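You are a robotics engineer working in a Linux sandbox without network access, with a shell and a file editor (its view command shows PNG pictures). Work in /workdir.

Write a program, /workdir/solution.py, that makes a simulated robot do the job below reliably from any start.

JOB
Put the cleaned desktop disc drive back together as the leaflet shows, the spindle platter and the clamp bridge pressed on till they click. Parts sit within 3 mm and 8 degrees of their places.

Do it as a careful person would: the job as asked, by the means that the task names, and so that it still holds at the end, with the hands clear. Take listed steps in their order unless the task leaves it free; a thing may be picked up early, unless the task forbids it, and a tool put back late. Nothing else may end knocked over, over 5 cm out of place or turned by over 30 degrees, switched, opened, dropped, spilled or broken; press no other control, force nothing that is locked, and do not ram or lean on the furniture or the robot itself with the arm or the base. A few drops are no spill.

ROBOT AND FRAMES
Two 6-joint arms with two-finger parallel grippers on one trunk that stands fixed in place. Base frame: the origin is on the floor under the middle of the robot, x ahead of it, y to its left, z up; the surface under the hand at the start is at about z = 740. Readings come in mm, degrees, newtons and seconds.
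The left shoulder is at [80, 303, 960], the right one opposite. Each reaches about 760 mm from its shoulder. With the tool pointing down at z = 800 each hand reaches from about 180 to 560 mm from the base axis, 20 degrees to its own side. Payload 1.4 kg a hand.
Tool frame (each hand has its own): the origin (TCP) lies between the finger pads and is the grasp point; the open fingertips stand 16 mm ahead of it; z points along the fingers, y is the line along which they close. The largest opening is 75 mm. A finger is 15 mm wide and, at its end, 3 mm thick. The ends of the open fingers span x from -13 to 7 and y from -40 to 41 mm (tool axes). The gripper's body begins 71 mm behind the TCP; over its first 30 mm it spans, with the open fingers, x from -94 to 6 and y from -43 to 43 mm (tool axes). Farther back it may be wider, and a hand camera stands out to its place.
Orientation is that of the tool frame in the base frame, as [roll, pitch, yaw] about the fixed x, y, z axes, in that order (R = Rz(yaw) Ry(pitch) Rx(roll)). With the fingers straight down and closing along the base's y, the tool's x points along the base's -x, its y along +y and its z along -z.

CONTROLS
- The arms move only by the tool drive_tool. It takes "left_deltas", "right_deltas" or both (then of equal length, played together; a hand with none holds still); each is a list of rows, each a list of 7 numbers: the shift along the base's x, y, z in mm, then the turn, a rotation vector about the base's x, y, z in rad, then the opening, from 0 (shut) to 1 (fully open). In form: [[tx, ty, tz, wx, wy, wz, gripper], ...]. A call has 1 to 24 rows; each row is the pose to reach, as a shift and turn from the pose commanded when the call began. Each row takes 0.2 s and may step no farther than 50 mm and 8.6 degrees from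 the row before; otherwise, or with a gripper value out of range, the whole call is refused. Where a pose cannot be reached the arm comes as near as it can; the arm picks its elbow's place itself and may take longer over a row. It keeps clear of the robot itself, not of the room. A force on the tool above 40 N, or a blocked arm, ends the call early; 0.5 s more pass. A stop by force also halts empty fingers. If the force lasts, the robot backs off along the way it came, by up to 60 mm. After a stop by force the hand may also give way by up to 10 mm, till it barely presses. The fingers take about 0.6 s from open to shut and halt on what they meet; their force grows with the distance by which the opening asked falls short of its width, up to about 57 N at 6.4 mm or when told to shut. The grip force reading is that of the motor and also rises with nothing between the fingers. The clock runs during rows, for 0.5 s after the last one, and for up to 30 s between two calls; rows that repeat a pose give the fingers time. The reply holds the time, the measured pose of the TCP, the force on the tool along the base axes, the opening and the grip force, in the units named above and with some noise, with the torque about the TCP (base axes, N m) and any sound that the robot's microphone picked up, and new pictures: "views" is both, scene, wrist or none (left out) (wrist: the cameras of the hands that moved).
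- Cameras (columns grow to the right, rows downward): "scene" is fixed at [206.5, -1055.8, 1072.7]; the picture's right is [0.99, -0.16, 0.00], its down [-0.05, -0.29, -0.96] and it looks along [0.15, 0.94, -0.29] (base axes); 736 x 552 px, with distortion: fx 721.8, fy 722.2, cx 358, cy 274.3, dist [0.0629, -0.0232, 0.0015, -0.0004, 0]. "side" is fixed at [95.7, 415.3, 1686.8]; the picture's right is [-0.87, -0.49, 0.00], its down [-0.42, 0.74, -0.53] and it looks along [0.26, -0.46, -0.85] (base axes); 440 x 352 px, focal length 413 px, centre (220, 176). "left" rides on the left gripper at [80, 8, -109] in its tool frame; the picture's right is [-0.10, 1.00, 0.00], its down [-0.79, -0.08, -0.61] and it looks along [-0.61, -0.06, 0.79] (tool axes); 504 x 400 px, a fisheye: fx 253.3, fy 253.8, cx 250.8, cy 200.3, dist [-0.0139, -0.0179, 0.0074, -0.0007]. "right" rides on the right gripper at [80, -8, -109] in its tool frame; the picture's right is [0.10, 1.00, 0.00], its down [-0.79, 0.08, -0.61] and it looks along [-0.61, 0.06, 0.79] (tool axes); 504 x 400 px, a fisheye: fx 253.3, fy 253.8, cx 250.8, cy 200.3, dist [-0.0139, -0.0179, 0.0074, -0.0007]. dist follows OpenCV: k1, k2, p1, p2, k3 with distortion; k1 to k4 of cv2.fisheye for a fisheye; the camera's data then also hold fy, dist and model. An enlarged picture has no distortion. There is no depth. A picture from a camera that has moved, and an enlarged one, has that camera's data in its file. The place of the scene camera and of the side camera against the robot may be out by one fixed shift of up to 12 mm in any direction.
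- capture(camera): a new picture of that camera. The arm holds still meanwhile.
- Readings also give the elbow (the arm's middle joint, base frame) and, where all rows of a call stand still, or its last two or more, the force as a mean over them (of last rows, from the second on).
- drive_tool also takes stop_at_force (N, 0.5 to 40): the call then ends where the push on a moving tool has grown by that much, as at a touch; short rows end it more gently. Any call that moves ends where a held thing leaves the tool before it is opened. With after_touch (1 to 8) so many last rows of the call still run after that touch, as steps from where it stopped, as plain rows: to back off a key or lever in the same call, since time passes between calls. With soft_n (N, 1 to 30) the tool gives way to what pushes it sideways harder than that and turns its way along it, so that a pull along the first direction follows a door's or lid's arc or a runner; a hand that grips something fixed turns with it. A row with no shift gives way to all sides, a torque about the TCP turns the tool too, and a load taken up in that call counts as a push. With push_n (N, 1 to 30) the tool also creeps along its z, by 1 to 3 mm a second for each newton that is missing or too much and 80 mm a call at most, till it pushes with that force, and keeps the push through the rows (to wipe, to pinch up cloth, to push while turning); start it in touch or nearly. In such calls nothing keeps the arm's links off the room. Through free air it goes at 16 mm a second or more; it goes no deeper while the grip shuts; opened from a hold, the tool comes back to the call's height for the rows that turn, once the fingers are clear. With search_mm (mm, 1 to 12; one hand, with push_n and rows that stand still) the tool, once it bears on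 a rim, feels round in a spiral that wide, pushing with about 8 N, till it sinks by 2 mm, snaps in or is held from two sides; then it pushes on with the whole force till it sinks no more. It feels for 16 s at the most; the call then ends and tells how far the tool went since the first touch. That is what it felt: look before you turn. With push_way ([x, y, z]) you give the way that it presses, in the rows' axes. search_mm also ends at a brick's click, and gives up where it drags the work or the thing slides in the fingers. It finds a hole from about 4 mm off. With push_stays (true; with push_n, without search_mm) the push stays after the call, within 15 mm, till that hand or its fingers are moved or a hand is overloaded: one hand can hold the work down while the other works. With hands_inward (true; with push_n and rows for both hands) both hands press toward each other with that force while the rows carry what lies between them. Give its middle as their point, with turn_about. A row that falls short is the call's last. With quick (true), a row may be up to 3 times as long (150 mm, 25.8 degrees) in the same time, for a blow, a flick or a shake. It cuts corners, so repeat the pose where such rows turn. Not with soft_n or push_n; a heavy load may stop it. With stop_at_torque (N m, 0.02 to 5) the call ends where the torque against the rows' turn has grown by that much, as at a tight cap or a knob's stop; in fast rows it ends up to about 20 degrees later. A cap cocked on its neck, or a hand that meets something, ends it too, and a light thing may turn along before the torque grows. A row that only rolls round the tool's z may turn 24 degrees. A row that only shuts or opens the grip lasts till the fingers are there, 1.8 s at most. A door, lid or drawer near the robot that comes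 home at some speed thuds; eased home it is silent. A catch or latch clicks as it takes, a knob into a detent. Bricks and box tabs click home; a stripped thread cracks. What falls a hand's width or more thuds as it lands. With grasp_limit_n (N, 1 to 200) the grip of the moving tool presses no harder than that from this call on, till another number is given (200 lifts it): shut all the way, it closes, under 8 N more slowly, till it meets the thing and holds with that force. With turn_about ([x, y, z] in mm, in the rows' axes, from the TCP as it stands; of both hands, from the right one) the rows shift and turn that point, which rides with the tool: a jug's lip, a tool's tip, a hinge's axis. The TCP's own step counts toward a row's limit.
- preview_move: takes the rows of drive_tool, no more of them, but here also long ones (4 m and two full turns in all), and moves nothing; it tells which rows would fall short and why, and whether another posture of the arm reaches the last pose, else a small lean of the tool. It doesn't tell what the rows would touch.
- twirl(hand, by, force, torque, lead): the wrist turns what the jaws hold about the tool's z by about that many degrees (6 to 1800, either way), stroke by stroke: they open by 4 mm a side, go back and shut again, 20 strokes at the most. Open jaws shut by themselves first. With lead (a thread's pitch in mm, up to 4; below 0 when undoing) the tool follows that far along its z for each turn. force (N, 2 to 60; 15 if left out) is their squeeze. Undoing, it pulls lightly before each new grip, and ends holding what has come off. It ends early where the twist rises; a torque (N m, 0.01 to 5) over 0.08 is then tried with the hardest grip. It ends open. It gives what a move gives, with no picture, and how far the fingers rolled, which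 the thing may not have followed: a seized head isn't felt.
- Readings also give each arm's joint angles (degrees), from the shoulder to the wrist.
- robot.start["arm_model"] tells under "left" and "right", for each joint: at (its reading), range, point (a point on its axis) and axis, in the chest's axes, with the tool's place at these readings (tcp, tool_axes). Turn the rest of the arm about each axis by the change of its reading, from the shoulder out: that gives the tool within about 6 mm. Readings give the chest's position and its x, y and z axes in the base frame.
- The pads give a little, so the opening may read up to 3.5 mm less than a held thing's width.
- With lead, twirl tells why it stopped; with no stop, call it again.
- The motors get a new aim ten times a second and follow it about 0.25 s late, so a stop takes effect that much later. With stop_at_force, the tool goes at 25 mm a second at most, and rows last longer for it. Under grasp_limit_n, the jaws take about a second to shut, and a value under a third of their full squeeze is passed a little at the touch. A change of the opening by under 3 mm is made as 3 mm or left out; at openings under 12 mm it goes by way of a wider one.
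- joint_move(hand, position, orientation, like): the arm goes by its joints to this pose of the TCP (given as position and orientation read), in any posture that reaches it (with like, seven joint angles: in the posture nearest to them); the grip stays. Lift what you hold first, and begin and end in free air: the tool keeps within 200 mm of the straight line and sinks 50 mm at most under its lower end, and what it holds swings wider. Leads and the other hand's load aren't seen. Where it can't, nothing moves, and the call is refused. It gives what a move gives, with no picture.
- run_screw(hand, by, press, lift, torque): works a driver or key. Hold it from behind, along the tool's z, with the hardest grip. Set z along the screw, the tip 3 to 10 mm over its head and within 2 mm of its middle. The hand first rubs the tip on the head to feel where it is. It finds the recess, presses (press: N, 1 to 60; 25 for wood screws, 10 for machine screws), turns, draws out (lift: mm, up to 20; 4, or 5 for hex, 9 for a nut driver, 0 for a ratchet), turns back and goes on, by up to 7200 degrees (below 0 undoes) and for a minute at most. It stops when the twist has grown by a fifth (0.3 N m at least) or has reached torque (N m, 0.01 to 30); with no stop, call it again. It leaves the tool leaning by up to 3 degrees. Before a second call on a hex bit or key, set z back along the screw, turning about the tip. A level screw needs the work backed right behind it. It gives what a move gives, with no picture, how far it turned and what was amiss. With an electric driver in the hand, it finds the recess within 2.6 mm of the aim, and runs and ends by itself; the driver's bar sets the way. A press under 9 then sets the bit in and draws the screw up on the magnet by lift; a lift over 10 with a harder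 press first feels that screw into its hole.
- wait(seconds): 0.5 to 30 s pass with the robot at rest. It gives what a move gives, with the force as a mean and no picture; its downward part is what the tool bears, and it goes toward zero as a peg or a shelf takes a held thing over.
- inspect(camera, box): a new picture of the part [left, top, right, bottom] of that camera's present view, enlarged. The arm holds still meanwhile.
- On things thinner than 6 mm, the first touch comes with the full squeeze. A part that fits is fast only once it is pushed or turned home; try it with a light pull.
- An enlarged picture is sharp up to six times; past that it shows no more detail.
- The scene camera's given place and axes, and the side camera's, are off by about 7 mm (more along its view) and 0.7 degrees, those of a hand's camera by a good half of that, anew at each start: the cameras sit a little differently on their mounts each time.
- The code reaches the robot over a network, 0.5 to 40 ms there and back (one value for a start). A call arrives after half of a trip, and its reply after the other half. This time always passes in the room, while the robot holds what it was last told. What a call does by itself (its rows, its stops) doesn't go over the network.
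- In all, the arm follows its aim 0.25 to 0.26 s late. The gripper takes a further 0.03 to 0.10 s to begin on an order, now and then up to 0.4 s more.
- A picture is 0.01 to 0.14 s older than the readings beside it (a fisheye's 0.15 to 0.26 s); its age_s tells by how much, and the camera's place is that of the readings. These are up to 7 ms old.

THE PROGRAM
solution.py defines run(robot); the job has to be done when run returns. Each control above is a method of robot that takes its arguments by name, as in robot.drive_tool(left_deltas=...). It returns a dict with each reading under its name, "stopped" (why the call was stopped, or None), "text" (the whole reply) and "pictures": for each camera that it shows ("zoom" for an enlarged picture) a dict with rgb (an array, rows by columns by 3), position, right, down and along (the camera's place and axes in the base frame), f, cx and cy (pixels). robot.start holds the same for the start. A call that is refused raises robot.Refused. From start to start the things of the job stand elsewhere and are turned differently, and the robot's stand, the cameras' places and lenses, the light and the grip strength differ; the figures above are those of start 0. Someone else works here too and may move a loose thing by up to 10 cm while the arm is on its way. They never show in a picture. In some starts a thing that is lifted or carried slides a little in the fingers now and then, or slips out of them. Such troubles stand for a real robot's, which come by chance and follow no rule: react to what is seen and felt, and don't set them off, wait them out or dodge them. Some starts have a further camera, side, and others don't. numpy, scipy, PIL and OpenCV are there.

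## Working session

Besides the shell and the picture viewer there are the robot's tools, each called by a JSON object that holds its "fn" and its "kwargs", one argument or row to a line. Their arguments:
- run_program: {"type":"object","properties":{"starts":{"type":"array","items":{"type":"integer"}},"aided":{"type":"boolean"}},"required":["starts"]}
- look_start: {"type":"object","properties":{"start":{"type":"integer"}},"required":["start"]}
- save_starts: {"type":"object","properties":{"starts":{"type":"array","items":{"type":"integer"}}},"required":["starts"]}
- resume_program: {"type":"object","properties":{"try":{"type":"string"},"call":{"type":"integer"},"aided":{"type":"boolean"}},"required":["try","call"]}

Start 0 reads:
t: 0.0
left_position: [315.3, 347.5, 955.6]
left_orientation: [179.2, -0.2, -179.9]
left_wrist_force: [-0.4, -0.5, 0.4]
left_ft_torque: [0.02, 0.01, -0.01]
left_grip_width: 75.0
left_grasp_force: 0.1
left_joint angles: [-8.7, 7.1, 0.0, 102.6, 70.4, 90.8, -8.6]
left_elbow: [112.0, 308.2, 1222.0]
right_position: [314.0, -326.0, 962.0]
right_orientation: [179.7, 0.2, -179.6]
right_wrist_force: [0.7, 1.2, 0.4]
right_ft_torque: [0.01, -0.02, -0.02]
right_grip_width: 75.0
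right_grasp_force: 0.0
right_joint angles: [-5.1, 5.8, 0.0, 102.5, 71.5, 89.7, -5.5]
right_elbow: [106.9, -304.0, 1222.9]
chest position: [0.1, -0.1, 960.1]
chest axes: [[1.0, -0.0004, 0.0], [0.0004, 1.0, 0.0], [0.0, 0.0, 1.0]]
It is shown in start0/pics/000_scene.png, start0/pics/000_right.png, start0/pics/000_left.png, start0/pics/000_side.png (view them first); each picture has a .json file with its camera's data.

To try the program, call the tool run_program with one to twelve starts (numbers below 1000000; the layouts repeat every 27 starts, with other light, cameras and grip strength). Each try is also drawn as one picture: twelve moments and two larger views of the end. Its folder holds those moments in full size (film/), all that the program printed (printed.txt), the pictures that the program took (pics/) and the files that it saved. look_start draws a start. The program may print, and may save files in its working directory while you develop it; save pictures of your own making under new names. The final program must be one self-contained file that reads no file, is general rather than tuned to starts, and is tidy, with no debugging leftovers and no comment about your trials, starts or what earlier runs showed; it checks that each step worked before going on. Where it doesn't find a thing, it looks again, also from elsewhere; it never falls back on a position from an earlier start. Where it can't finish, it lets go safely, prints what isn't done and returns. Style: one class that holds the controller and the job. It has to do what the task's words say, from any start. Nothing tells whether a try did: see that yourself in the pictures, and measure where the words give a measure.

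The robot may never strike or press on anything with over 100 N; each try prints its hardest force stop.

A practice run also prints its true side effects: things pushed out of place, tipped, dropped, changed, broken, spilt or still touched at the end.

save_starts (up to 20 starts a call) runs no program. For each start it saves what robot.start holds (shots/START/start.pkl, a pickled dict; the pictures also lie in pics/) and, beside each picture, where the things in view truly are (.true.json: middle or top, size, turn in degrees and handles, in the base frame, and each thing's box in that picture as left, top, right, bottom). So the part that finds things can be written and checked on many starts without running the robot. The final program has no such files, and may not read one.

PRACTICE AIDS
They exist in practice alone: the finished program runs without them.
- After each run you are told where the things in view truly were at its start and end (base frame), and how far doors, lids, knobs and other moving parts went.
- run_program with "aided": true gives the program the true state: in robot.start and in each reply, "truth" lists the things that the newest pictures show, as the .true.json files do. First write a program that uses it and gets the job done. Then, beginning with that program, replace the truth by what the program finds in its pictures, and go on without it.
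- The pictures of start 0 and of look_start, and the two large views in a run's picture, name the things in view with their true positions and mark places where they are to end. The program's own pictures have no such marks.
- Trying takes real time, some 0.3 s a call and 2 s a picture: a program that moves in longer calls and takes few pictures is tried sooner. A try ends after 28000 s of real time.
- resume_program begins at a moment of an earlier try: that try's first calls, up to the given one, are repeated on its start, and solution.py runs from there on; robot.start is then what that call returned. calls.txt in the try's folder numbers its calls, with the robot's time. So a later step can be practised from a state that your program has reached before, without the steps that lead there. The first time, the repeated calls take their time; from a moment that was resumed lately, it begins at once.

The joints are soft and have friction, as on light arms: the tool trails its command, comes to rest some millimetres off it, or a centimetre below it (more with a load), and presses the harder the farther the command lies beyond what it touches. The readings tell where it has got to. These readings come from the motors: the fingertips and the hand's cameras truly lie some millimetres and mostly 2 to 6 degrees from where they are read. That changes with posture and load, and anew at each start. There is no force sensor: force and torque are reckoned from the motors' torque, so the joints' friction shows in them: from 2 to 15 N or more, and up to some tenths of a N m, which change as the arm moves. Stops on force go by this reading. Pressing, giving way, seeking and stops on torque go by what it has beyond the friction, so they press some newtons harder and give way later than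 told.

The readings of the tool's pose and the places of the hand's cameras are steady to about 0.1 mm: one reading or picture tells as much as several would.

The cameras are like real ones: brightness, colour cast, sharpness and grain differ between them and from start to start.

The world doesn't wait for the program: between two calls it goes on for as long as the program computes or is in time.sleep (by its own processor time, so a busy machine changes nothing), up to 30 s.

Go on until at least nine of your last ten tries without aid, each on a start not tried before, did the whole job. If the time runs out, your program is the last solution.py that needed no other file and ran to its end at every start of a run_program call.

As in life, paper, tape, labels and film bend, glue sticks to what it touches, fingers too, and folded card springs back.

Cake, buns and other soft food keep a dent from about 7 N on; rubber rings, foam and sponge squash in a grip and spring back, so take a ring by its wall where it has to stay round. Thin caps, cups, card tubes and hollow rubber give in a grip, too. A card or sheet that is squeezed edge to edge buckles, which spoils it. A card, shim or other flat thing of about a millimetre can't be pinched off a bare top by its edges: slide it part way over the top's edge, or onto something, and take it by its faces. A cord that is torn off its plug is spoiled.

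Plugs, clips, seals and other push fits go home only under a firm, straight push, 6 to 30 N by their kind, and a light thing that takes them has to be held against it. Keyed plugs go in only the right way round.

```bash
cd /workdir; ls -laR . | head -50; cat start0/pics/*.json; nproc; free -g; python3 -c "import cv2, scipy, numpy; print(cv2.__version__, scipy.__version__, numpy.__version__)"
```

```text
.:
total 16
drwxr-xr-x  4 agent agent 4096 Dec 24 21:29 .
drwxr-xr-x 22 root  root  4096 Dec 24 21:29 ..
drwxr-xr-x  2 agent agent 4096 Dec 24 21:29 pics
drwxr-xr-x  3 agent agent 4096 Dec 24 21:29 start0

./pics:
total 8
drwxr-xr-x 2 agent agent 4096 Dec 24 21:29 .
drwxr-xr-x 4 agent agent 4096 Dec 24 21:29 ..

./start0:
total 12
drwxr-xr-x 3 agent agent 4096 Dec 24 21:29 .
drwxr-xr-x 4 agent agent 4096 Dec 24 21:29 ..
drwxr-xr-x 2 agent agent 4096 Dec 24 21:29 pics

./start0/pics:
total 1428
drwxr-xr-x 2 agent agent   4096 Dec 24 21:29 .
drwxr-xr-x 3 agent agent   4096 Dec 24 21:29 ..
-rw-r--r-- 1 agent agent    275 Jan  1  1970 000_left.json
-rw-r--r-- 1 agent agent 310032 Jan  1  1970 000_left.png
-rw-r--r-- 1 agent agent    274 Jan  1  1970 000_right.json
-rw-r--r-- 1 agent agent 288760 Jan  1  1970 000_right.png
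-rw-r--r-- 1 agent agent    276 Jan  1  1970 000_scene.json
-rw-r--r-- 1 agent agent 572908 Jan  1  1970 000_scene.png
-rw-r--r-- 1 agent agent    195 Jan  1  1970 000_side.json
-rw-r--r-- 1 agent agent 261791 Jan  1  1970 000_side.png
{"position": [234.5, 352.9, 1065.3], "right": [0.0973, 0.9952, 0.0122], "down": [0.7893, -0.0846, 0.6082], "along": [0.6063, -0.0496, -0.7937], "f": 253.3, "cx": 250.8, "cy": 200.3, "fy": 253.8, "dist": [-0.0139, -0.0179, 0.0074, -0.0007], "model": "fisheye", "age_s": 0.237}{"position": [234.5, -335.1, 1070.8], "right": [-0.1035, 0.9946, 0.0034], "down": [0.7837, 0.0794, 0.616], "along": [0.6123, 0.0665, -0.7877], "f": 253.3, "cx": 250.8, "cy": 200.3, "fy": 253.8, "dist": [-0.0139, -0.0179, 0.0074, -0.0007], "model": "fisheye", "age_s": 0.178}{"position": [206.5, -1055.8, 1072.7], "right": [0.9877, -0.1565, 0.0], "down": [-0.0455, -0.2873, -0.9568], "along": [0.1497, 0.945, -0.2908], "f": 721.8, "cx": 358.0, "cy": 274.3, "fy": 722.2, "dist": [0.0629, -0.0232, 0.0015, -0.0004, 0], "model": "radial", "age_s": 0.037}{"position": [95.7, 415.3, 1686.8], "right": [-0.8707, -0.4919, 0.0], "down": [-0.4173, 0.7386, -0.5294], "along": [0.2604, -0.461, -0.8483], "f": 413.4, "cx": 220.0, "cy": 176.0, "age_s": 0.034}2
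               total        used        free      shared  buff/cache   available
Mem:               3           0           3           0           0           3
Swap:              0           0           0
4.12.0 1.16.1 2.3.5
```

View /workdir/start0/pics/000_scene.png

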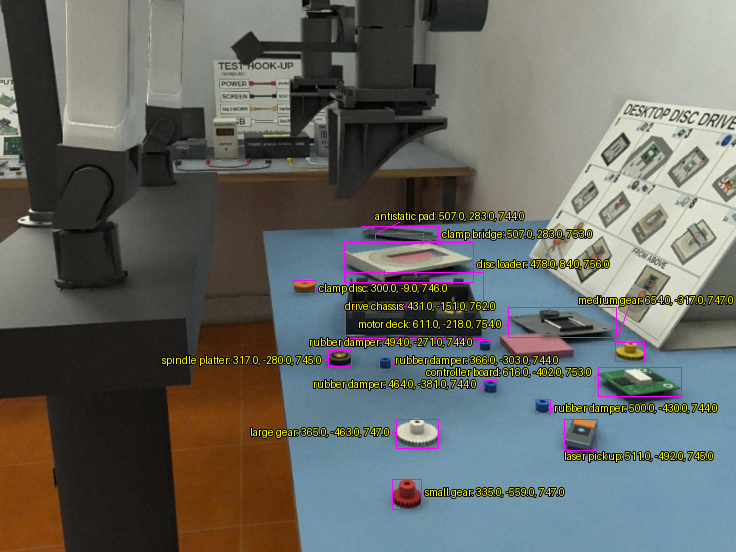

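View /workdir/start0/pics/000_right.png

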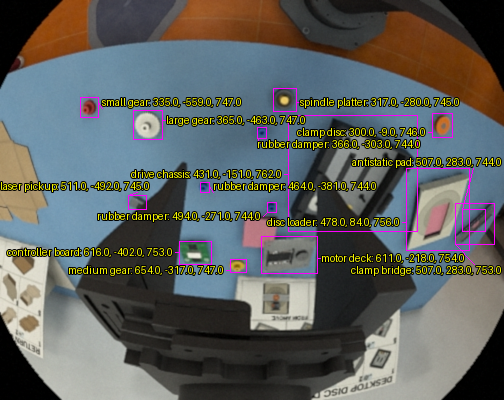

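View /workdir/start0/pics/000_left.png

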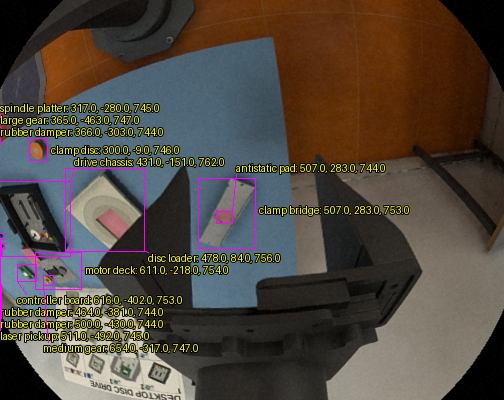

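View /workdir/start0/pics/000_side.png

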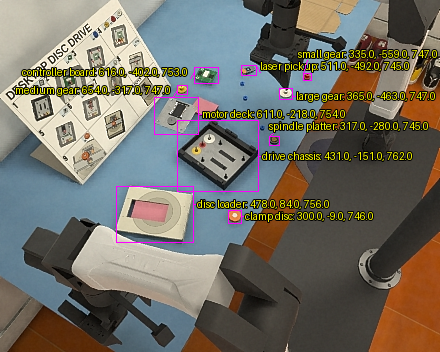

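{"fn": "save_starts", "kwargs": {
  "starts": [0,1,2,3,4,5,6,7,8,9,10,11,12,13,14,15,16,17,18,19]
}}

```text
shots/0: start.pkl, pics/000_scene.true.json, pics/000_right.true.json, pics/000_left.true.json, pics/000_side.true.json
shots/1: start.pkl, pics/000_scene.true.json, pics/000_right.true.json, pics/000_left.true.json, pics/000_side.true.json
shots/2: start.pkl, pics/000_scene.true.json, pics/000_right.true.json, pics/000_left.true.json, pics/000_side.true.json
shots/3: start.pkl, pics/000_scene.true.json, pics/000_right.true.json, pics/000_left.true.json, pics/000_side.true.json
shots/4: start.pkl, pics/000_scene.true.json, pics/000_right.true.json, pics/000_left.true.json, pics/000_side.true.json
shots/5: start.pkl, pics/000_scene.true.json, pics/000_right.true.json, pics/000_left.true.json, pics/000_side.true.json
shots/6: start.pkl, pics/000_scene.true.json, pics/000_right.true.json, pics/000_left.true.json, pics/000_side.true.json
shots/7: start.pkl, pics/000_scene.true.json, pics/000_right.true.json, pics/000_left.true.json, pics/000_side.true.json
shots/8: start.pkl, pics/000_scene.true.json, pics/000_right.true.json, pics/000_left.true.json, pics/000_side.true.json
shots/9: start.pkl, pics/000_scene.true.json, pics/000_right.true.json, pics/000_left.true.json, pics/000_side.true.json
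shots/10: start.pkl, pics/000_scene.true.json, pics/000_right.true.json, pics/000_left.true.json, pics/000_side.true.json
shots/11: start.pkl, pics/000_scene.true.json, pics/000_right.true.json, pics/000_left.true.json, pics/000_side.true.json
shots/12: start.pkl, pics/000_scene.true.json, pics/000_right.true.json, pics/000_left.true.json, pics/000_side.true.json
shots/13: start.pkl, pics/000_scene.true.json, pics/000_right.true.json, pics/000_left.true.json, pics/000_side.true.json
shots/14: start.pkl, pics/000_scene.true.json, pics/000_right.true.json, pics/000_left.true.json, pics/000_side.true.json
shots/15: start.pkl, pics/000_scene.true.json, pics/000_right.true.json, pics/000_left.true.json, pics/000_side.true.json
shots/16: start.pkl, pics/000_scene.true.json, pics/000_right.true.json, pics/000_left.true.json, pics/000_side.true.json
shots/17: start.pkl, pics/000_scene.true.json, pics/000_right.true.json, pics/000_left.true.json, pics/000_side.true.json
shots/18: start.pkl, pics/000_scene.true.json, pics/000_right.true.json, pics/000_left.true.json, pics/000_side.true.json
shots/19: start.pkl, pics/000_scene.true.json, pics/000_right.true.json, pics/000_left.true.json, pics/000_side.true.json
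```

{"fn": "look_start", "kwargs": {
  "start": 1
}}

```text
t: 0.0
left_position: [307.6, 377.9, 959.6]
left_orientation: [179.3, -0.4, -179.9]
left_wrist_force: [-0.2, -0.2, 0.2]
left_ft_torque: [-0.01, -0.01, 0.02]
left_grip_width: 75.0
left_grasp_force: 0.1
left_joint angles: [-14.6, 6.8, 0.0, 102.1, 71.3, 90.8, -14.5]
left_elbow: [110.0, 313.1, 1222.1]
right_position: [350.6, -367.7, 961.6]
right_orientation: [179.6, -0.1, -179.7]
right_wrist_force: [0.2, -0.4, 0.2]
right_ft_torque: [-0.02, 0.0, -0.03]
right_grip_width: 75.0
right_grasp_force: 0.0
right_joint angles: [-11.5, 15.5, 0.0, 91.2, 73.6, 89.6, -11.9]
right_elbow: [147.9, -318.0, 1214.0]
chest position: [0.0, 0.1, 960.1]
chest axes: [[1.0, -0.0004, 0.0], [0.0004, 1.0, 0.0], [0.0, 0.0, 1.0]]
pictures: runs/002_start1/pics/000_scene.png, runs/002_start1/pics/000_right.png, runs/002_start1/pics/000_left.png, runs/002_start1/pics/000_side.png
```

```bash
cd /workdir; ls -R shots/0; cat shots/0/pics/000_scene.true.json; echo; python3 -c "
import pickle
d=pickle.load(open('shots/0/start.pkl','rb'))
for k,v in d.items():
    if k=='pictures':
        for c,p in v.items(): print(c,{a:(b.shape if a=='rgb' else b) for a,b in p.items()})
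    else: print(k,repr(v))
"
```

```text
shots/0:
pics
start.pkl

shots/0/pics:
000_left.json
000_left.png
000_left.true.json
000_right.json
000_right.png
000_right.true.json
000_scene.json
000_scene.png
000_scene.true.json
000_side.json
000_side.png
000_side.true.json
{"time_s": 0.0, "things": [{"name": "drive chassis", "centre": [431.0, -151.0, 762.0], "size": [146.0, 170.0, 44.0], "yaw": 79.0, "tilt": 0, "foot_top_z": [740.0, 784.0], "box": [345, 272, 483, 338]}, {"name": "controller board", "centre": [616.0, -402.0, 753.0], "size": [54.0, 60.0, 8.0], "yaw": -82.0, "tilt": 0, "foot_top_z": [749.0, 757.0], "box": [598, 367, 681, 396]}, {"name": "rubber damper", "centre": [494.0, -271.0, 744.0], "size": [13.0, 12.0, 9.0], "yaw": 115.0, "tilt": 0, "foot_top_z": [740.0, 749.0], "box": [479, 340, 491, 351]}, {"name": "rubber damper", "centre": [366.0, -303.0, 744.0], "size": [13.0, 12.0, 9.0], "yaw": 124.0, "tilt": 0, "foot_top_z": [740.0, 749.0], "box": [379, 357, 391, 369]}, {"name": "rubber damper", "centre": [464.0, -381.0, 744.0], "size": [13.0, 12.0, 9.0], "yaw": 77.0, "tilt": 0, "foot_top_z": [740.0, 749.0], "box": [483, 380, 497, 393]}, {"name": "rubber damper", "centre": [500.0, -430.0, 744.0], "size": [13.0, 12.0, 9.0], "yaw": 104.0, "tilt": 0, "foot_top_z": [740.0, 749.0], "box": [535, 399, 550, 413]}, {"name": "motor deck", "centre": [611.0, -218.0, 754.0], "size": [96.0, 102.0, 16.0], "yaw": -176.0, "tilt": 6, "foot_top_z": [740.0, 768.0], "box": [508, 307, 616, 337]}, {"name": "laser pickup", "centre": [511.0, -492.0, 745.0], "size": [44.0, 22.0, 10.0], "yaw": 56.0, "tilt": 0, "foot_top_z": [740.0, 749.0], "box": [564, 419, 597, 450]}, {"name": "large gear", "centre": [365.0, -463.0, 747.0], "size": [36.0, 36.0, 15.0], "yaw": 48.0, "tilt": 0, "foot_top_z": [740.0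, 755.0], "box": [396, 419, 438, 448]}, {"name": "small gear", "centre": [335.0, -559.0, 747.0], "size": [20.0, 20.0, 15.0], "yaw": 113.0, "tilt": 0, "foot_top_z": [740.0, 755.0], "box": [392, 479, 421, 509]}, {"name": "medium gear", "centre": [654.0, -317.0, 747.0], "size": [28.0, 28.0, 15.0], "yaw": 146.0, "tilt": 0, "foot_top_z": [740.0, 755.0], "box": [615, 342, 644, 361]}, {"name": "disc loader", "centre": [478.0, 84.0, 756.0], "size": [128.0, 170.0, 19.0], "yaw": -70.0, "tilt": 0, "foot_top_z": [747.0, 766.0], "box": [344, 242, 473, 282]}, {"name": "clamp disc", "centre": [300.0, -9.0, 746.0], "size": [33.0, 33.0, 12.0], "yaw": 24.0, "tilt": 0, "foot_top_z": [740.0, 752.0], "box": [293, 280, 315, 293]}, {"name": "spindle platter", "centre": [317.0, -280.0, 745.0], "size": [28.0, 27.0, 11.0], "yaw": 51.0, "tilt": 0, "foot_top_z": [740.0, 751.0], "box": [328, 350, 351, 366]}, {"name": "clamp bridge", "centre": [507.0, 283.0, 753.0], "size": [146.0, 40.0, 8.0], "yaw": -36.0, "tilt": 0, "foot_top_z": [749.0, 757.0], "box": [361, 226, 438, 241]}, {"name": "antistatic pad", "centre": [507.0, 283.0, 744.0], "size": [28.0, 90.0, 9.0], "yaw": -126.0, "tilt": 0, "foot_top_z": [740.0, 749.0], "box": [375, 233, 423, 243]}]}
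stopped None
text 't: 0.0\nleft_position: [315.3, 347.5, 955.6]\nleft_orientation: [179.2, -0.2, -179.9]\nleft_wrist_force: [-0.4, -0.5, 0.4]\nleft_ft_torque: [0.02, 0.01, -0.01]\nleft_grip_width: 75.0\nleft_grasp_force: 0.1\nleft_joint angles: [-8.7, 7.1, 0.0, 102.6, 70.4, 90.8, -8.6]\nleft_elbow: [112.0, 308.2, 1222.0]\nright_position: [314.0, -326.0, 962.0]\nright_orientation: [179.7, 0.2, -179.6]\nright_wrist_force: [0.7, 1.2, 0.4]\nright_ft_torque: [0.01, -0.02, -0.02]\nright_grip_width: 75.0\nright_grasp_force: 0.0\nright_joint angles: [-5.1, 5.8, 0.0, 102.5, 71.5, 89.7, -5.5]\nright_elbow: [106.9, -304.0, 1222.9]\nchest position: [0.1, -0.1, 960.1]\nchest axes: [[1.0, -0.0004, 0.0], [0.0004, 1.0, 0.0], [0.0, 0.0, 1.0]]'
t 0.0
left_position [315.3, 347.5, 955.6]
left_orientation [179.2, -0.2, -179.9]
left_wrist_force [-0.4, -0.5, 0.4]
left_ft_torque [0.02, 0.01, -0.01]
left_grip_width 75.0
left_grasp_force 0.1
left_joint angles [-8.7, 7.1, 0.0, 102.6, 70.4, 90.8, -8.6]
left_elbow [112.0, 308.2, 1222.0]
right_position [314.0, -326.0, 962.0]
right_orientation [179.7, 0.2, -179.6]
right_wrist_force [0.7, 1.2, 0.4]
right_ft_torque [0.01, -0.02, -0.02]
right_grip_width 75.0
right_grasp_force 0.0
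right_joint angles [-5.1, 5.8, 0.0, 102.5, 71.5, 89.7, -5.5]
right_elbow [106.9, -304.0, 1222.9]
chest position [0.1, -0.1, 960.1]
chest axes [[1.0, -0.0004, 0.0], [0.0004, 1.0, 0.0], [0.0, 0.0, 1.0]]
scene {'position': array([  206.5, -1055.8,  1072.7]), 'right': array([ 0.9877, -0.1565,  0.    ]), 'down': array([-0.0455, -0.2873, -0.9568]), 'along': array([ 0.1497,  0.945 , -0.2908]), 'f': 721.8, 'cx': 358.0, 'cy': 274.3, 'fy': 722.2, 'dist': array([ 0.0629, -0.0232,  0.0015, -0.0004,  0.    ]), 'model': 'radial', 'age_s': 0.037, 'rgb': (552, 736, 3)}
right {'position': array([ 234.5, -335.1, 1070.8]), 'right': array([-0.1035,  0.9946,  0.0034]), 'down': array([0.7837, 0.0794, 0.616 ]), 'along': array([ 0.6123,  0.0665, -0.7877]), 'f': 253.3, 'cx': 250.8, 'cy': 200.3, 'fy': 253.8, 'dist': array([-0.0139, -0.0179,  0.0074, -0.0007]), 'model': 'fisheye', 'age_s': 0.178, 'rgb': (400, 504, 3)}
left {'position': array([ 234.5,  352.9, 1065.3]), 'right': array([0.0973, 0.9952, 0.0122]), 'down': array([ 0.7893, -0.0846,  0.6082]), 'along': array([ 0.6063, -0.0496, -0.7937]), 'f': 253.3, 'cx': 250.8, 'cy': 200.3, 'fy': 253.8, 'dist': array([-0.0139, -0.0179,  0.0074, -0.0007]), 'model': 'fisheye', 'age_s': 0.237, 'rgb': (400, 504, 3)}
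side {'position': array([  95.7,  415.3, 1686.8]), 'right': array([-0.8707, -0.4919,  0.    ]), 'down': array([-0.4173,  0.7386, -0.5294]), 'along': array([ 0.2604, -0.461 , -0.8483]), 'f': 413.4, 'cx': 220.0, 'cy': 176.0, 'age_s': 0.034, 'rgb': (352, 440, 3)}
arm_model {'left': {'at': [-8.66, 7.08, 0.0, 102.64, 70.4, 90.81, -8.57], 'range': [[-148.0, 173.0], [-88.0, 118.0], [0.0, 0.0], [2.0, 175.0], [-88.0, 88.0], [2.0, 178.0], [-118.0, 118.0]], 'point': [[60.0, 300.0, -40.9], [79.8, 303.0, 0.0], [79.8, 303.0, 0.0], [112.0, 307.9, 262.0], [360.0, 345.7, 235.8], [398.9, 351.6, 161.7], [359.7, 346.1, 126.5]], 'axis': [[0.0, 0.0, -1.0], [-0.1506, 0.9886, 0.0], [0.0, 0.0, 0.0], [-0.1506, 0.9886, 0.0], [-0.1506, 0.9886, 0.0], [0.9886, 0.1506, -0.0021], [0.0042, -0.0136, 0.9999]], 'slides': [False, False, False, False, False, False, False], 'tcp': [315.1, 347.9, -4.3], 'tool_axes': [[-1.0, -0.0016, 0.0042], [-0.0016, 0.9999, 0.0136], [-0.0042, 0.0136, -0.9999]]}, 'right': {'at': [-5.07, 5.85, 0.0, 102.5, 71.46, 89.7, -5.5], 'range': [[-148.0, 173.0], [-88.0, 118.0], [0.0, 0.0], [2.0, 175.0], [-88.0, 88.0], [2.0, 178.0], [-118.0, 118.0]], 'point': [[60.0, -300.0, -40.9], [79.9, -301.7, 0.0], [79.9, -301.7, 0.0], [106.7, -304.1, 262.6], [357.2, -326.4, 242.5], [396.7, -329.9, 168.6], [357.5, -326.2, 133.2]], 'axis': [[0.0, 0.0, 1.0], [0.0884, 0.9961, 0.0], [0.0, 0.0, 0.0], [0.0884, 0.9961, 0.0], [0.0884, 0.9961, 0.0], [-0.9961, 0.0884, -0.0033], [0.0038, 0.005, -1.0]], 'slides': [False, False, False, False, False, False, False], 'tcp': [314.0, -325.9, 2.0], 'tool_axes': [[-1.0, -0.0075, -0.0038], [-0.0075, 1.0, 0.0049], [0.0038, 0.005, -1.0]]}}
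```

View /workdir/runs/002_start1/pics/000_scene.png

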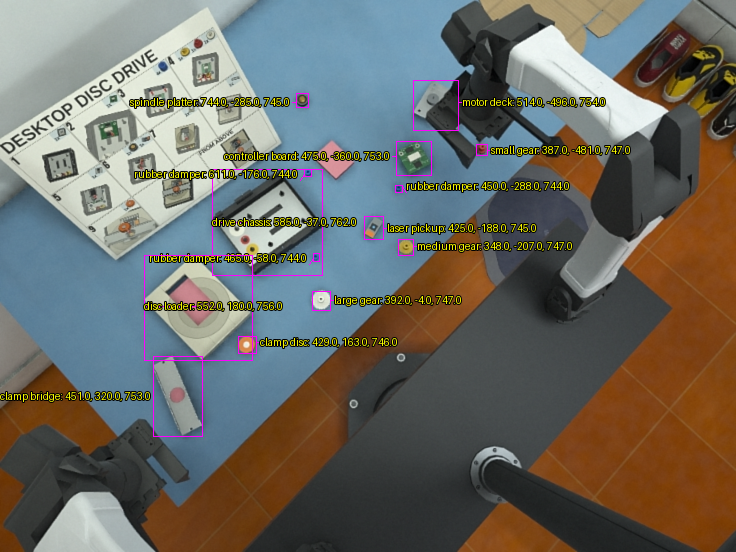

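{"fn": "save_starts", "kwargs": {
  "starts": [20,21,22,23,24,25,26,27,28,29,30,31,32,33,34,35,36,37,38,39]
}}

```text
shots/20: start.pkl, pics/000_scene.true.json, pics/000_right.true.json, pics/000_left.true.json, pics/000_side.true.json
shots/21: start.pkl, pics/000_scene.true.json, pics/000_right.true.json, pics/000_left.true.json, pics/000_side.true.json
shots/22: start.pkl, pics/000_scene.true.json, pics/000_right.true.json, pics/000_left.true.json, pics/000_side.true.json
shots/23: start.pkl, pics/000_scene.true.json, pics/000_right.true.json, pics/000_left.true.json, pics/000_side.true.json
shots/24: start.pkl, pics/000_scene.true.json, pics/000_right.true.json, pics/000_left.true.json, pics/000_side.true.json
shots/25: start.pkl, pics/000_scene.true.json, pics/000_right.true.json, pics/000_left.true.json, pics/000_side.true.json
shots/26: start.pkl, pics/000_scene.true.json, pics/000_right.true.json, pics/000_left.true.json, pics/000_side.true.json
shots/27: start.pkl, pics/000_scene.true.json, pics/000_right.true.json, pics/000_left.true.json, pics/000_side.true.json
shots/28: start.pkl, pics/000_scene.true.json, pics/000_right.true.json, pics/000_left.true.json, pics/000_side.true.json
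shots/29: start.pkl, pics/000_scene.true.json, pics/000_right.true.json, pics/000_left.true.json, pics/000_side.true.json
shots/30: start.pkl, pics/000_scene.true.json, pics/000_right.true.json, pics/000_left.true.json, pics/000_side.true.json
shots/31: start.pkl, pics/000_scene.true.json, pics/000_right.true.json, pics/000_left.true.json, pics/000_side.true.json
shots/32: start.pkl, pics/000_scene.true.json, pics/000_right.true.json, pics/000_left.true.json, pics/000_side.true.json
shots/33: start.pkl, pics/000_scene.true.json, pics/000_right.true.json, pics/000_left.true.json, pics/000_side.true.json
shots/34: start.pkl, pics/000_scene.true.json, pics/000_right.true.json, pics/000_left.true.json, pics/000_side.true.json
shots/35: start.pkl, pics/000_scene.true.json, pics/000_right.true.json, pics/000_left.true.json, pics/000_side.true.json
shots/36: start.pkl, pics/000_scene.true.json, pics/000_right.true.json, pics/000_left.true.json, pics/000_side.true.json
shots/37: start.pkl, pics/000_scene.true.json, pics/000_right.true.json, pics/000_left.true.json, pics/000_side.true.json
shots/38: start.pkl, pics/000_scene.true.json, pics/000_right.true.json, pics/000_left.true.json, pics/000_side.true.json
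shots/39: start.pkl, pics/000_scene.true.json, pics/000_right.true.json, pics/000_left.true.json, pics/000_side.true.json
```

```bash
cd /workdir; mkdir -p dev view; cat > dev/montage.py <<'E'
import sys, cv2, numpy as np
def montage(imgs, cols, out, size=None, labels=None):
    if size is None: size=(max(i.shape[1] for i in imgs), max(i.shape[0] for i in imgs))
    rows=(len(imgs)+cols-1)//cols
    M=np.zeros((rows*size[1],cols*size[0],3),np.uint8)
    for k,i in enumerate(imgs):
        s=min(size[0]/i.shape[1],size[1]/i.shape[0])
        j=cv2.resize(i,None,fx=s,fy=s,interpolation=cv2.INTER_AREA if s<1 else cv2.INTER_CUBIC) if abs(s-1)>1e-6 else i.copy()
        j=j[:size[1],:size[0]].copy()
        if labels: cv2.putText(j,str(labels[k]),(3,16),0,0.55,(0,255,255),2)
        M[k//cols*size[1]:k//cols*size[1]+j.shape[0],k%cols*size[0]:k%cols*size[0]+j.shape[1]]=j
    cv2.imwrite(out,M)
if __name__=='__main__':
    out=sys.argv[1]; cols=int(sys.argv[2]); w=int(sys.argv[3]); h=int(sys.argv[4])
    fs=sys.argv[5:]
    montage([cv2.imread(f) for f in fs],cols,out,(w,h),[f.split('/')[-1][:-4] for f in fs])
E
python3 - <<'E'
import pickle, sys, numpy as np, cv2
sys.path.insert(0,'dev')
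from montage import montage
ims=[]
for s in range(20):
    d=pickle.load(open(f'shots/{s}/start.pkl','rb'))
    P=d['pictures']
    print(s,{c:(p['rgb'].shape[:2],round(p['f']),p.get('model'),np.round(p['position']).tolist()) for c,p in P.items()})
    ims.append(P['scene']['rgb'][...,::-1].copy())
montage(ims[:9],3,'view/a.png',(660,495),list(range(9)))
montage(ims[9:18],3,'view/b.png',(660,495),list(range(9,18)))
E
```

```text
0 {'scene': ((552, 736), 722, 'radial', [206.0, -1056.0, 1073.0]), 'right': ((400, 504), 253, 'fisheye', [234.0, -335.0, 1071.0]), 'left': ((400, 504), 253, 'fisheye', [234.0, 353.0, 1065.0]), 'side': ((352, 440), 413, None, [96.0, 415.0, 1687.0])}
1 {'scene': ((552, 736), 520, 'radial', [221.0, 75.0, 1802.0]), 'right': ((400, 504), 253, 'fisheye', [271.0, -376.0, 1071.0]), 'left': ((400, 504), 253, 'fisheye', [229.0, 384.0, 1070.0]), 'side': ((352, 440), 351, None, [753.0, -666.0, 1578.0])}
2 {'scene': ((552, 736), 704, 'radial', [-8.0, -875.0, 1082.0]), 'right': ((400, 504), 253, 'fisheye', [252.0, -223.0, 1071.0]), 'left': ((400, 504), 253, 'fisheye', [188.0, 52.0, 1095.0]), 'side': ((352, 440), 484, None, [152.0, 1019.0, 1619.0])}
3 {'scene': ((552, 736), 709, 'radial', [84.0, -895.0, 1102.0]), 'right': ((400, 504), 253, 'fisheye', [287.0, -247.0, 1068.0]), 'left': ((400, 504), 253, 'fisheye', [200.0, 438.0, 1105.0]), 'side': ((352, 440), 349, None, [755.0, 714.0, 1408.0])}
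4 {'scene': ((552, 736), 621, 'radial', [34.0, 658.0, 1433.0]), 'right': ((400, 504), 253, 'fisheye', [193.0, -456.0, 1070.0]), 'left': ((400, 504), 253, 'fisheye', [230.0, 134.0, 1114.0]), 'side': ((352, 440), 484, None, [692.0, -1043.0, 1626.0])}
5 {'scene': ((552, 736), 743, 'radial', [-192.0, -459.0, 1492.0]), 'right': ((400, 504), 253, 'fisheye', [241.0, -102.0, 1071.0]), 'left': ((400, 504), 253, 'fisheye', [219.0, 152.0, 1108.0]), 'side': ((352, 440), 438, None, [1.0, 778.0, 1454.0])}
6 {'scene': ((552, 736), 703, 'radial', [90.0, -909.0, 1056.0]), 'right': ((400, 504), 253, 'fisheye', [224.0, -258.0, 1071.0]), 'left': ((400, 504), 253, 'fisheye', [225.0, 394.0, 1070.0]), 'side': ((352, 440), 464, None, [150.0, 679.0, 1894.0])}
7 {'scene': ((552, 736), 743, 'radial', [32.0, -712.0, 1448.0]), 'right': ((400, 504), 253, 'fisheye', [236.0, -243.0, 1109.0]), 'left': ((400, 504), 253, 'fisheye', [189.0, 66.0, 1105.0]), 'side': ((352, 440), 484, None, [580.0, 1023.0, 1645.0])}
8 {'scene': ((552, 736), 682, 'radial', [672.0, -569.0, 1514.0]), 'right': ((400, 504), 253, 'fisheye', [227.0, -383.0, 1067.0]), 'left': ((400, 504), 253, 'fisheye', [264.0, 362.0, 1071.0]), 'side': ((352, 440), 352, None, [-40.0, -298.0, 1695.0])}
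9 {'scene': ((552, 736), 582, 'radial', [760.0, -426.0, 1568.0]), 'right': ((400, 504), 253, 'fisheye', [261.0, -206.0, 1070.0]), 'left': ((400, 504), 253, 'fisheye', [197.0, 448.0, 1091.0]), 'side': ((352, 440), 484, None, [-262.0, -840.0, 2101.0])}
10 {'scene': ((552, 736), 631, 'radial', [663.0, -764.0, 1358.0]), 'right': ((400, 504), 253, 'fisheye', [268.0, -300.0, 1071.0]), 'left': ((400, 504), 253, 'fisheye', [219.0, 406.0, 1069.0]), 'side': ((352, 440), 484, None, [-220.0, 923.0, 2102.0])}
11 {'scene': ((552, 736), 659, 'radial', [372.0, -828.0, 1454.0]), 'right': ((400, 504), 253, 'fisheye', [164.0, -489.0, 1116.0]), 'left': ((400, 504), 253, 'fisheye', [230.0, 133.0, 1071.0]), 'side': ((352, 440), 484, None, [302.0, -1511.0, 1768.0])}
12 {'scene': ((552, 736), 645, 'radial', [60.0, -736.0, 1457.0]), 'right': ((400, 504), 253, 'fisheye', [194.0, -292.0, 1135.0]), 'left': ((400, 504), 253, 'fisheye', [192.0, 21.0, 1071.0]), 'side': ((352, 440), 335, None, [345.0, 597.0, 1458.0])}
13 {'scene': ((552, 736), 570, 'radial', [266.0, -812.0, 1353.0]), 'right': ((400, 504), 253, 'fisheye', [290.0, -276.0, 1069.0]), 'left': ((400, 504), 253, 'fisheye', [188.0, 58.0, 1072.0]), 'side': ((352, 440), 373, None, [458.0, 696.0, 1353.0])}
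14 {'scene': ((552, 736), 669, 'radial', [752.0, -362.0, 1693.0]), 'right': ((400, 504), 253, 'fisheye', [206.0, -432.0, 1121.0]), 'left': ((400, 504), 253, 'fisheye', [199.0, 194.0, 1120.0]), 'side': ((352, 440), 484, None, [133.0, -433.0, 1689.0])}
15 {'scene': ((552, 736), 656, 'radial', [252.0, 765.0, 1401.0]), 'right': ((400, 504), 253, 'fisheye', [191.0, -454.0, 1067.0]), 'left': ((400, 504), 253, 'fisheye', [219.0, 155.0, 1110.0]), 'side': ((352, 440), 420, None, [918.0, -589.0, 1476.0])}
16 {'scene': ((552, 736), 612, 'radial', [545.0, -462.0, 1741.0]), 'right': ((400, 504), 253, 'fisheye', [202.0, -440.0, 1102.0]), 'left': ((400, 504), 253, 'fisheye', [218.0, 159.0, 1097.0]), 'side': ((352, 440), 412, None, [-70.0, -291.0, 1741.0])}
17 {'scene': ((552, 736), 743, 'radial', [858.0, -370.0, 1663.0]), 'right': ((400, 504), 253, 'fisheye', [249.0, -228.0, 1071.0]), 'left': ((400, 504), 253, 'fisheye', [244.0, 90.0, 1070.0]), 'side': ((352, 440), 484, None, [131.0, 920.0, 1723.0])}
18 {'scene': ((552, 736), 743, 'radial', [-30.0, -1374.0, 1922.0]), 'right': ((400, 504), 253, 'fisheye', [224.0, -396.0, 1135.0]), 'left': ((400, 504), 253, 'fisheye', [232.0, 374.0, 1070.0]), 'side': ((352, 440), 478, None, [770.0, 872.0, 1684.0])}
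19 {'scene': ((552, 736), 743, 'radial', [110.0, -416.0, 1692.0]), 'right': ((400, 504), 253, 'fisheye', [205.0, -433.0, 1068.0]), 'left': ((400, 504), 253, 'fisheye', [238.0, 242.0, 1069.0]), 'side': ((352, 440), 484, None, [556.0, -707.0, 1980.0])}
```

View /workdir/view/a.png

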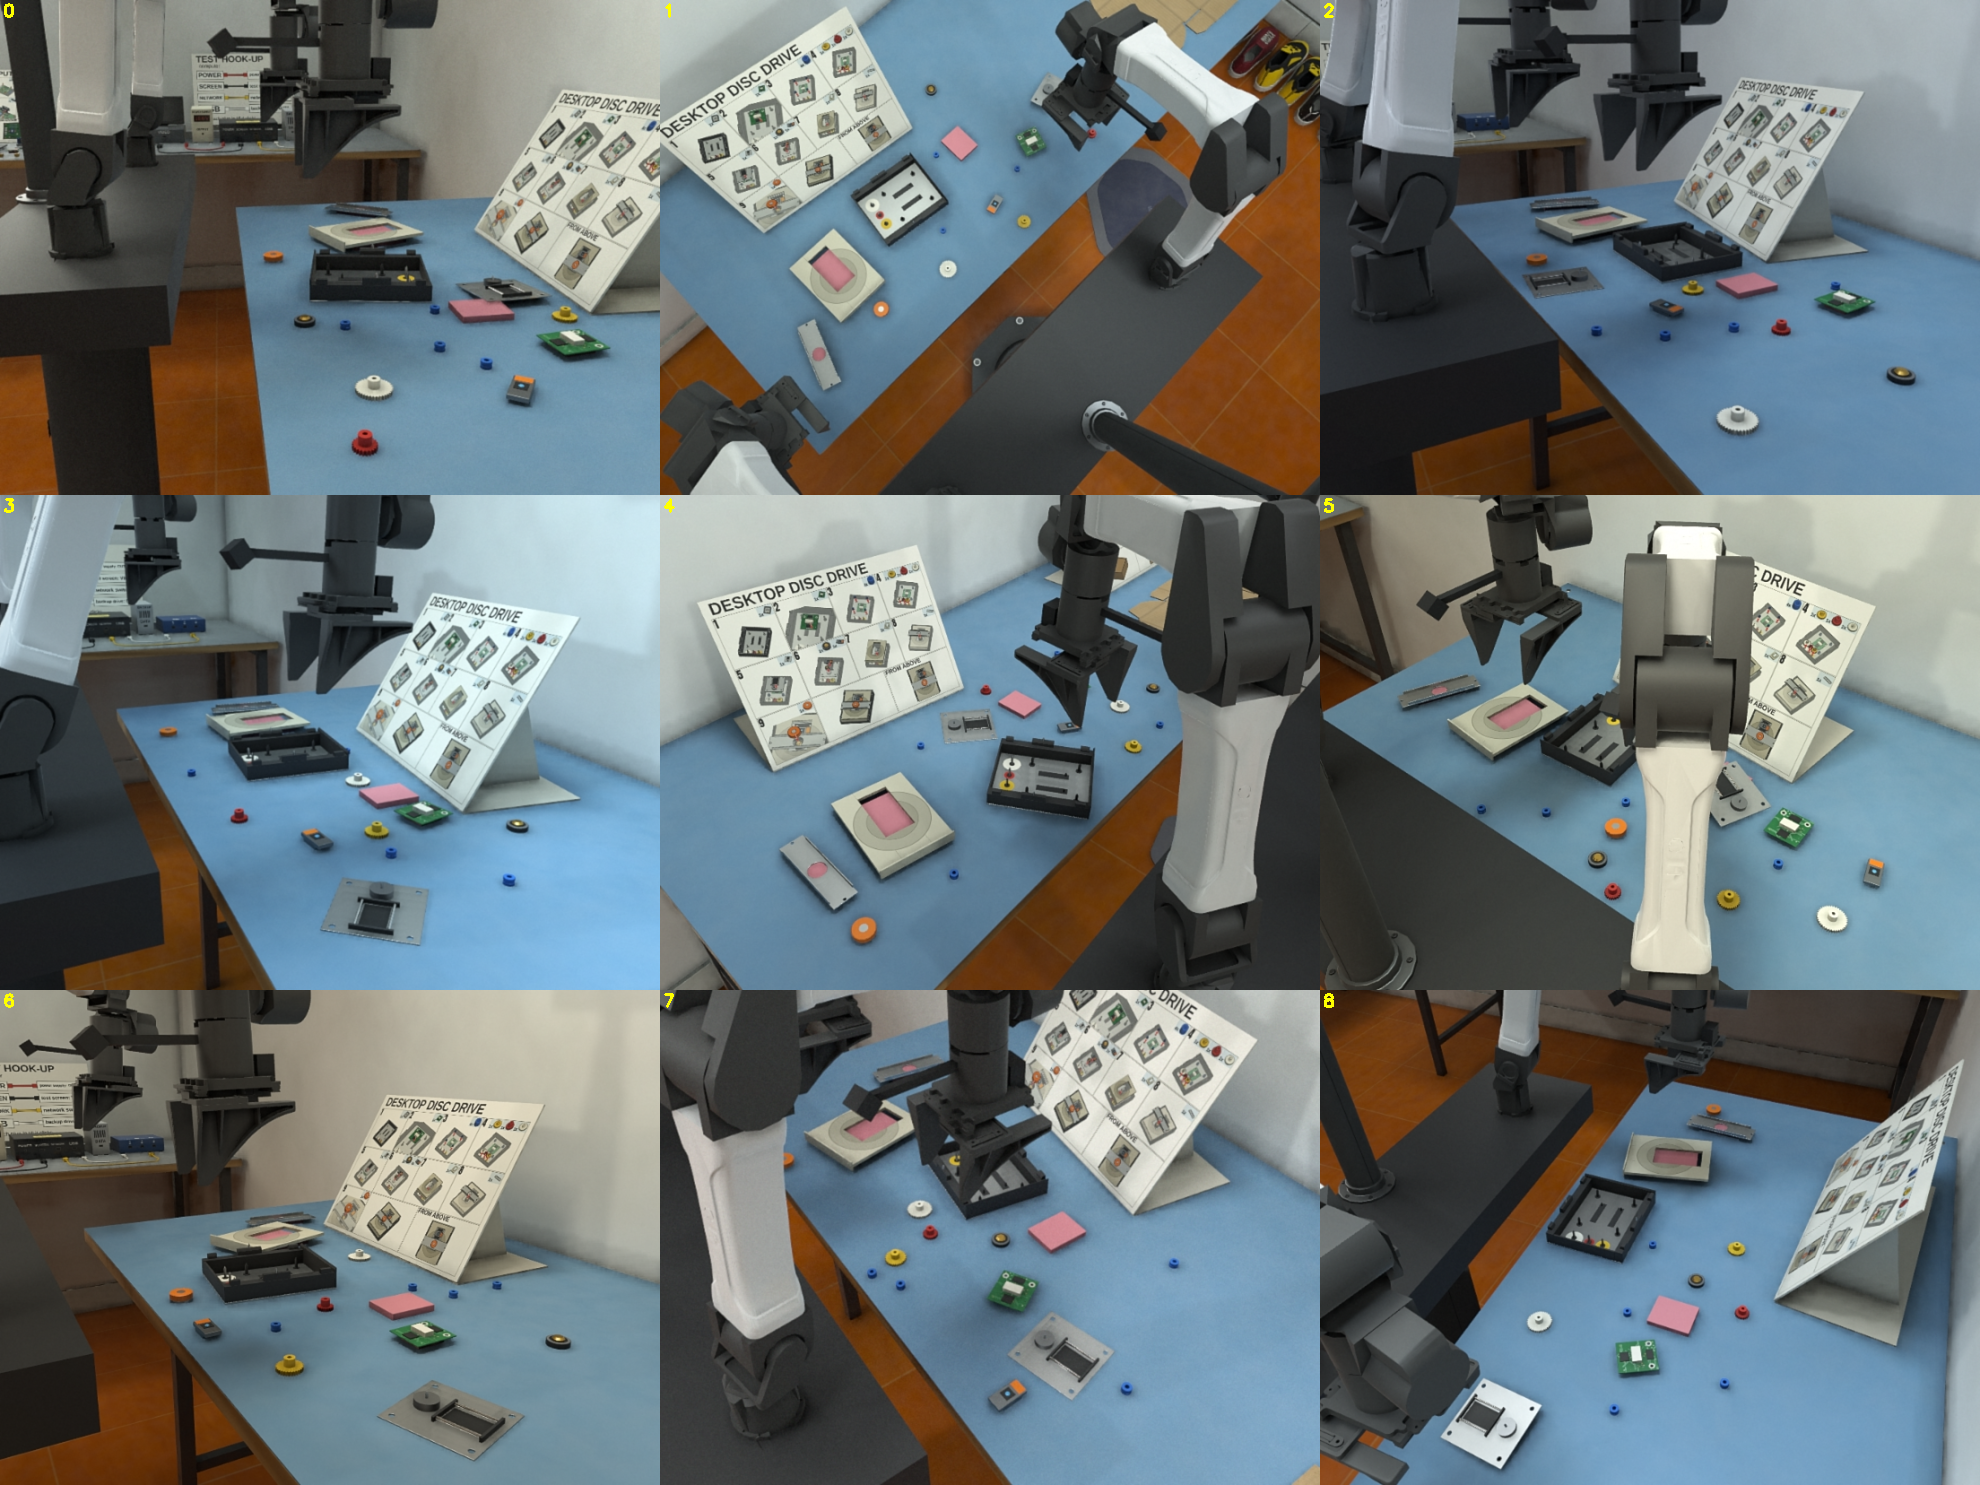

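```bash
cd /workdir; cat > dev/truth.py <<'E'
import json,glob
def truth(s):
    out={}
    for f in sorted(glob.glob(f'/workdir/shots/{s}/pics/*.true.json')):
        for t in json.load(open(f))['things']:
            out[(t['name'],tuple(t['centre']))]=t
    return list(out.values())
E
python3 - <<'E'
import sys
sys.path.insert(0,'dev')
from truth import truth
import collections
sizes=collections.defaultdict(collections.Counter)
for s in range(28):
    T=truth(s)
    sh={'drive chassis':'CH','controller board':'bd','rubber damper':'d','motor deck':'DK','laser pickup':'lp','large gear':'gL','small gear':'gS','medium gear':'gM','disc loader':'LD','clamp disc':'cd','spindle platter':'sp','clamp bridge':'BR','antistatic pad':'pad'}
    order=list(sh)
    T.sort(key=lambda t:order.index(t['name']) if t['name'] in order else 99)
    print(s,' '.join(f"{sh.get(t['name'],t['name'])}({t['centre'][0]:.0f},{t['centre'][1]:.0f}"+(f",{t['yaw']:.0f})" if t['name'] in('drive chassis','controller board','motor deck','laser pickup','disc loader','clamp bridge','antistatic pad') else ')') for t in T))
    for t in T: sizes[t['name']][(tuple(t['size']),tuple(t['foot_top_z']),t['tilt'])]+=1
for k,v in sizes.items(): print(k,dict(v))
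E
```

```text
0 CH(431,-151,79) bd(616,-402,-82) d(494,-271) d(366,-303) d(464,-381) d(500,-430) DK(611,-218,-176) lp(511,-492,56) gL(365,-463) gS(335,-559) gM(654,-317) LD(478,84,-70) cd(300,-9) sp(317,-280) BR(507,283,-36) pad(507,283,-126)
1 CH(585,-37,173) bd(475,-360,-107) d(465,-58) d(450,-288) d(495,-465) d(611,-176) DK(514,-496,107) lp(425,-188,105) gL(392,-4) gS(387,-481) gM(348,-207) LD(552,180,-89) cd(429,163) sp(744,-285) BR(451,320,-18) pad(475,-360,-107)
2 CH(517,-28,-1) bd(618,-300,-82) d(290,-219) d(444,-290) d(357,-270) d(655,-246) DK(316,-34,83) lp(399,-201,-74) gL(329,-453) gS(493,-321) gM(468,-159) LD(465,193,-80) cd(310,60) sp(532,-467) BR(481,372,-13) pad(543,-185,-90)
3 CH(464,74,-95) bd(551,-214,-77) d(579,74) d(456,-291) d(302,74) d(543,-397) DK(385,-384,142) lp(388,-225,97) gL(531,-62) gS(320,-120) gM(470,-231) LD(484,280,-86) cd(312,306) sp(648,-289) BR(501,413,-7) pad(551,-214,-77)
4 CH(423,60,121) bd(556,-219,-112) d(397,306) d(656,-299) d(646,142) d(350,-222) DK(627,34,141) lp(475,-94,-123) gL(440,-222) gS(678,-76) gM(353,-129) LD(537,305,-102) cd(421,452) sp(423,-327) BR(546,439,-3) flat return box left lid wing(411,-647)Traceback (most recent call last):
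  File "<stdin>", line 12, in <module>
KeyError: 'size'
```

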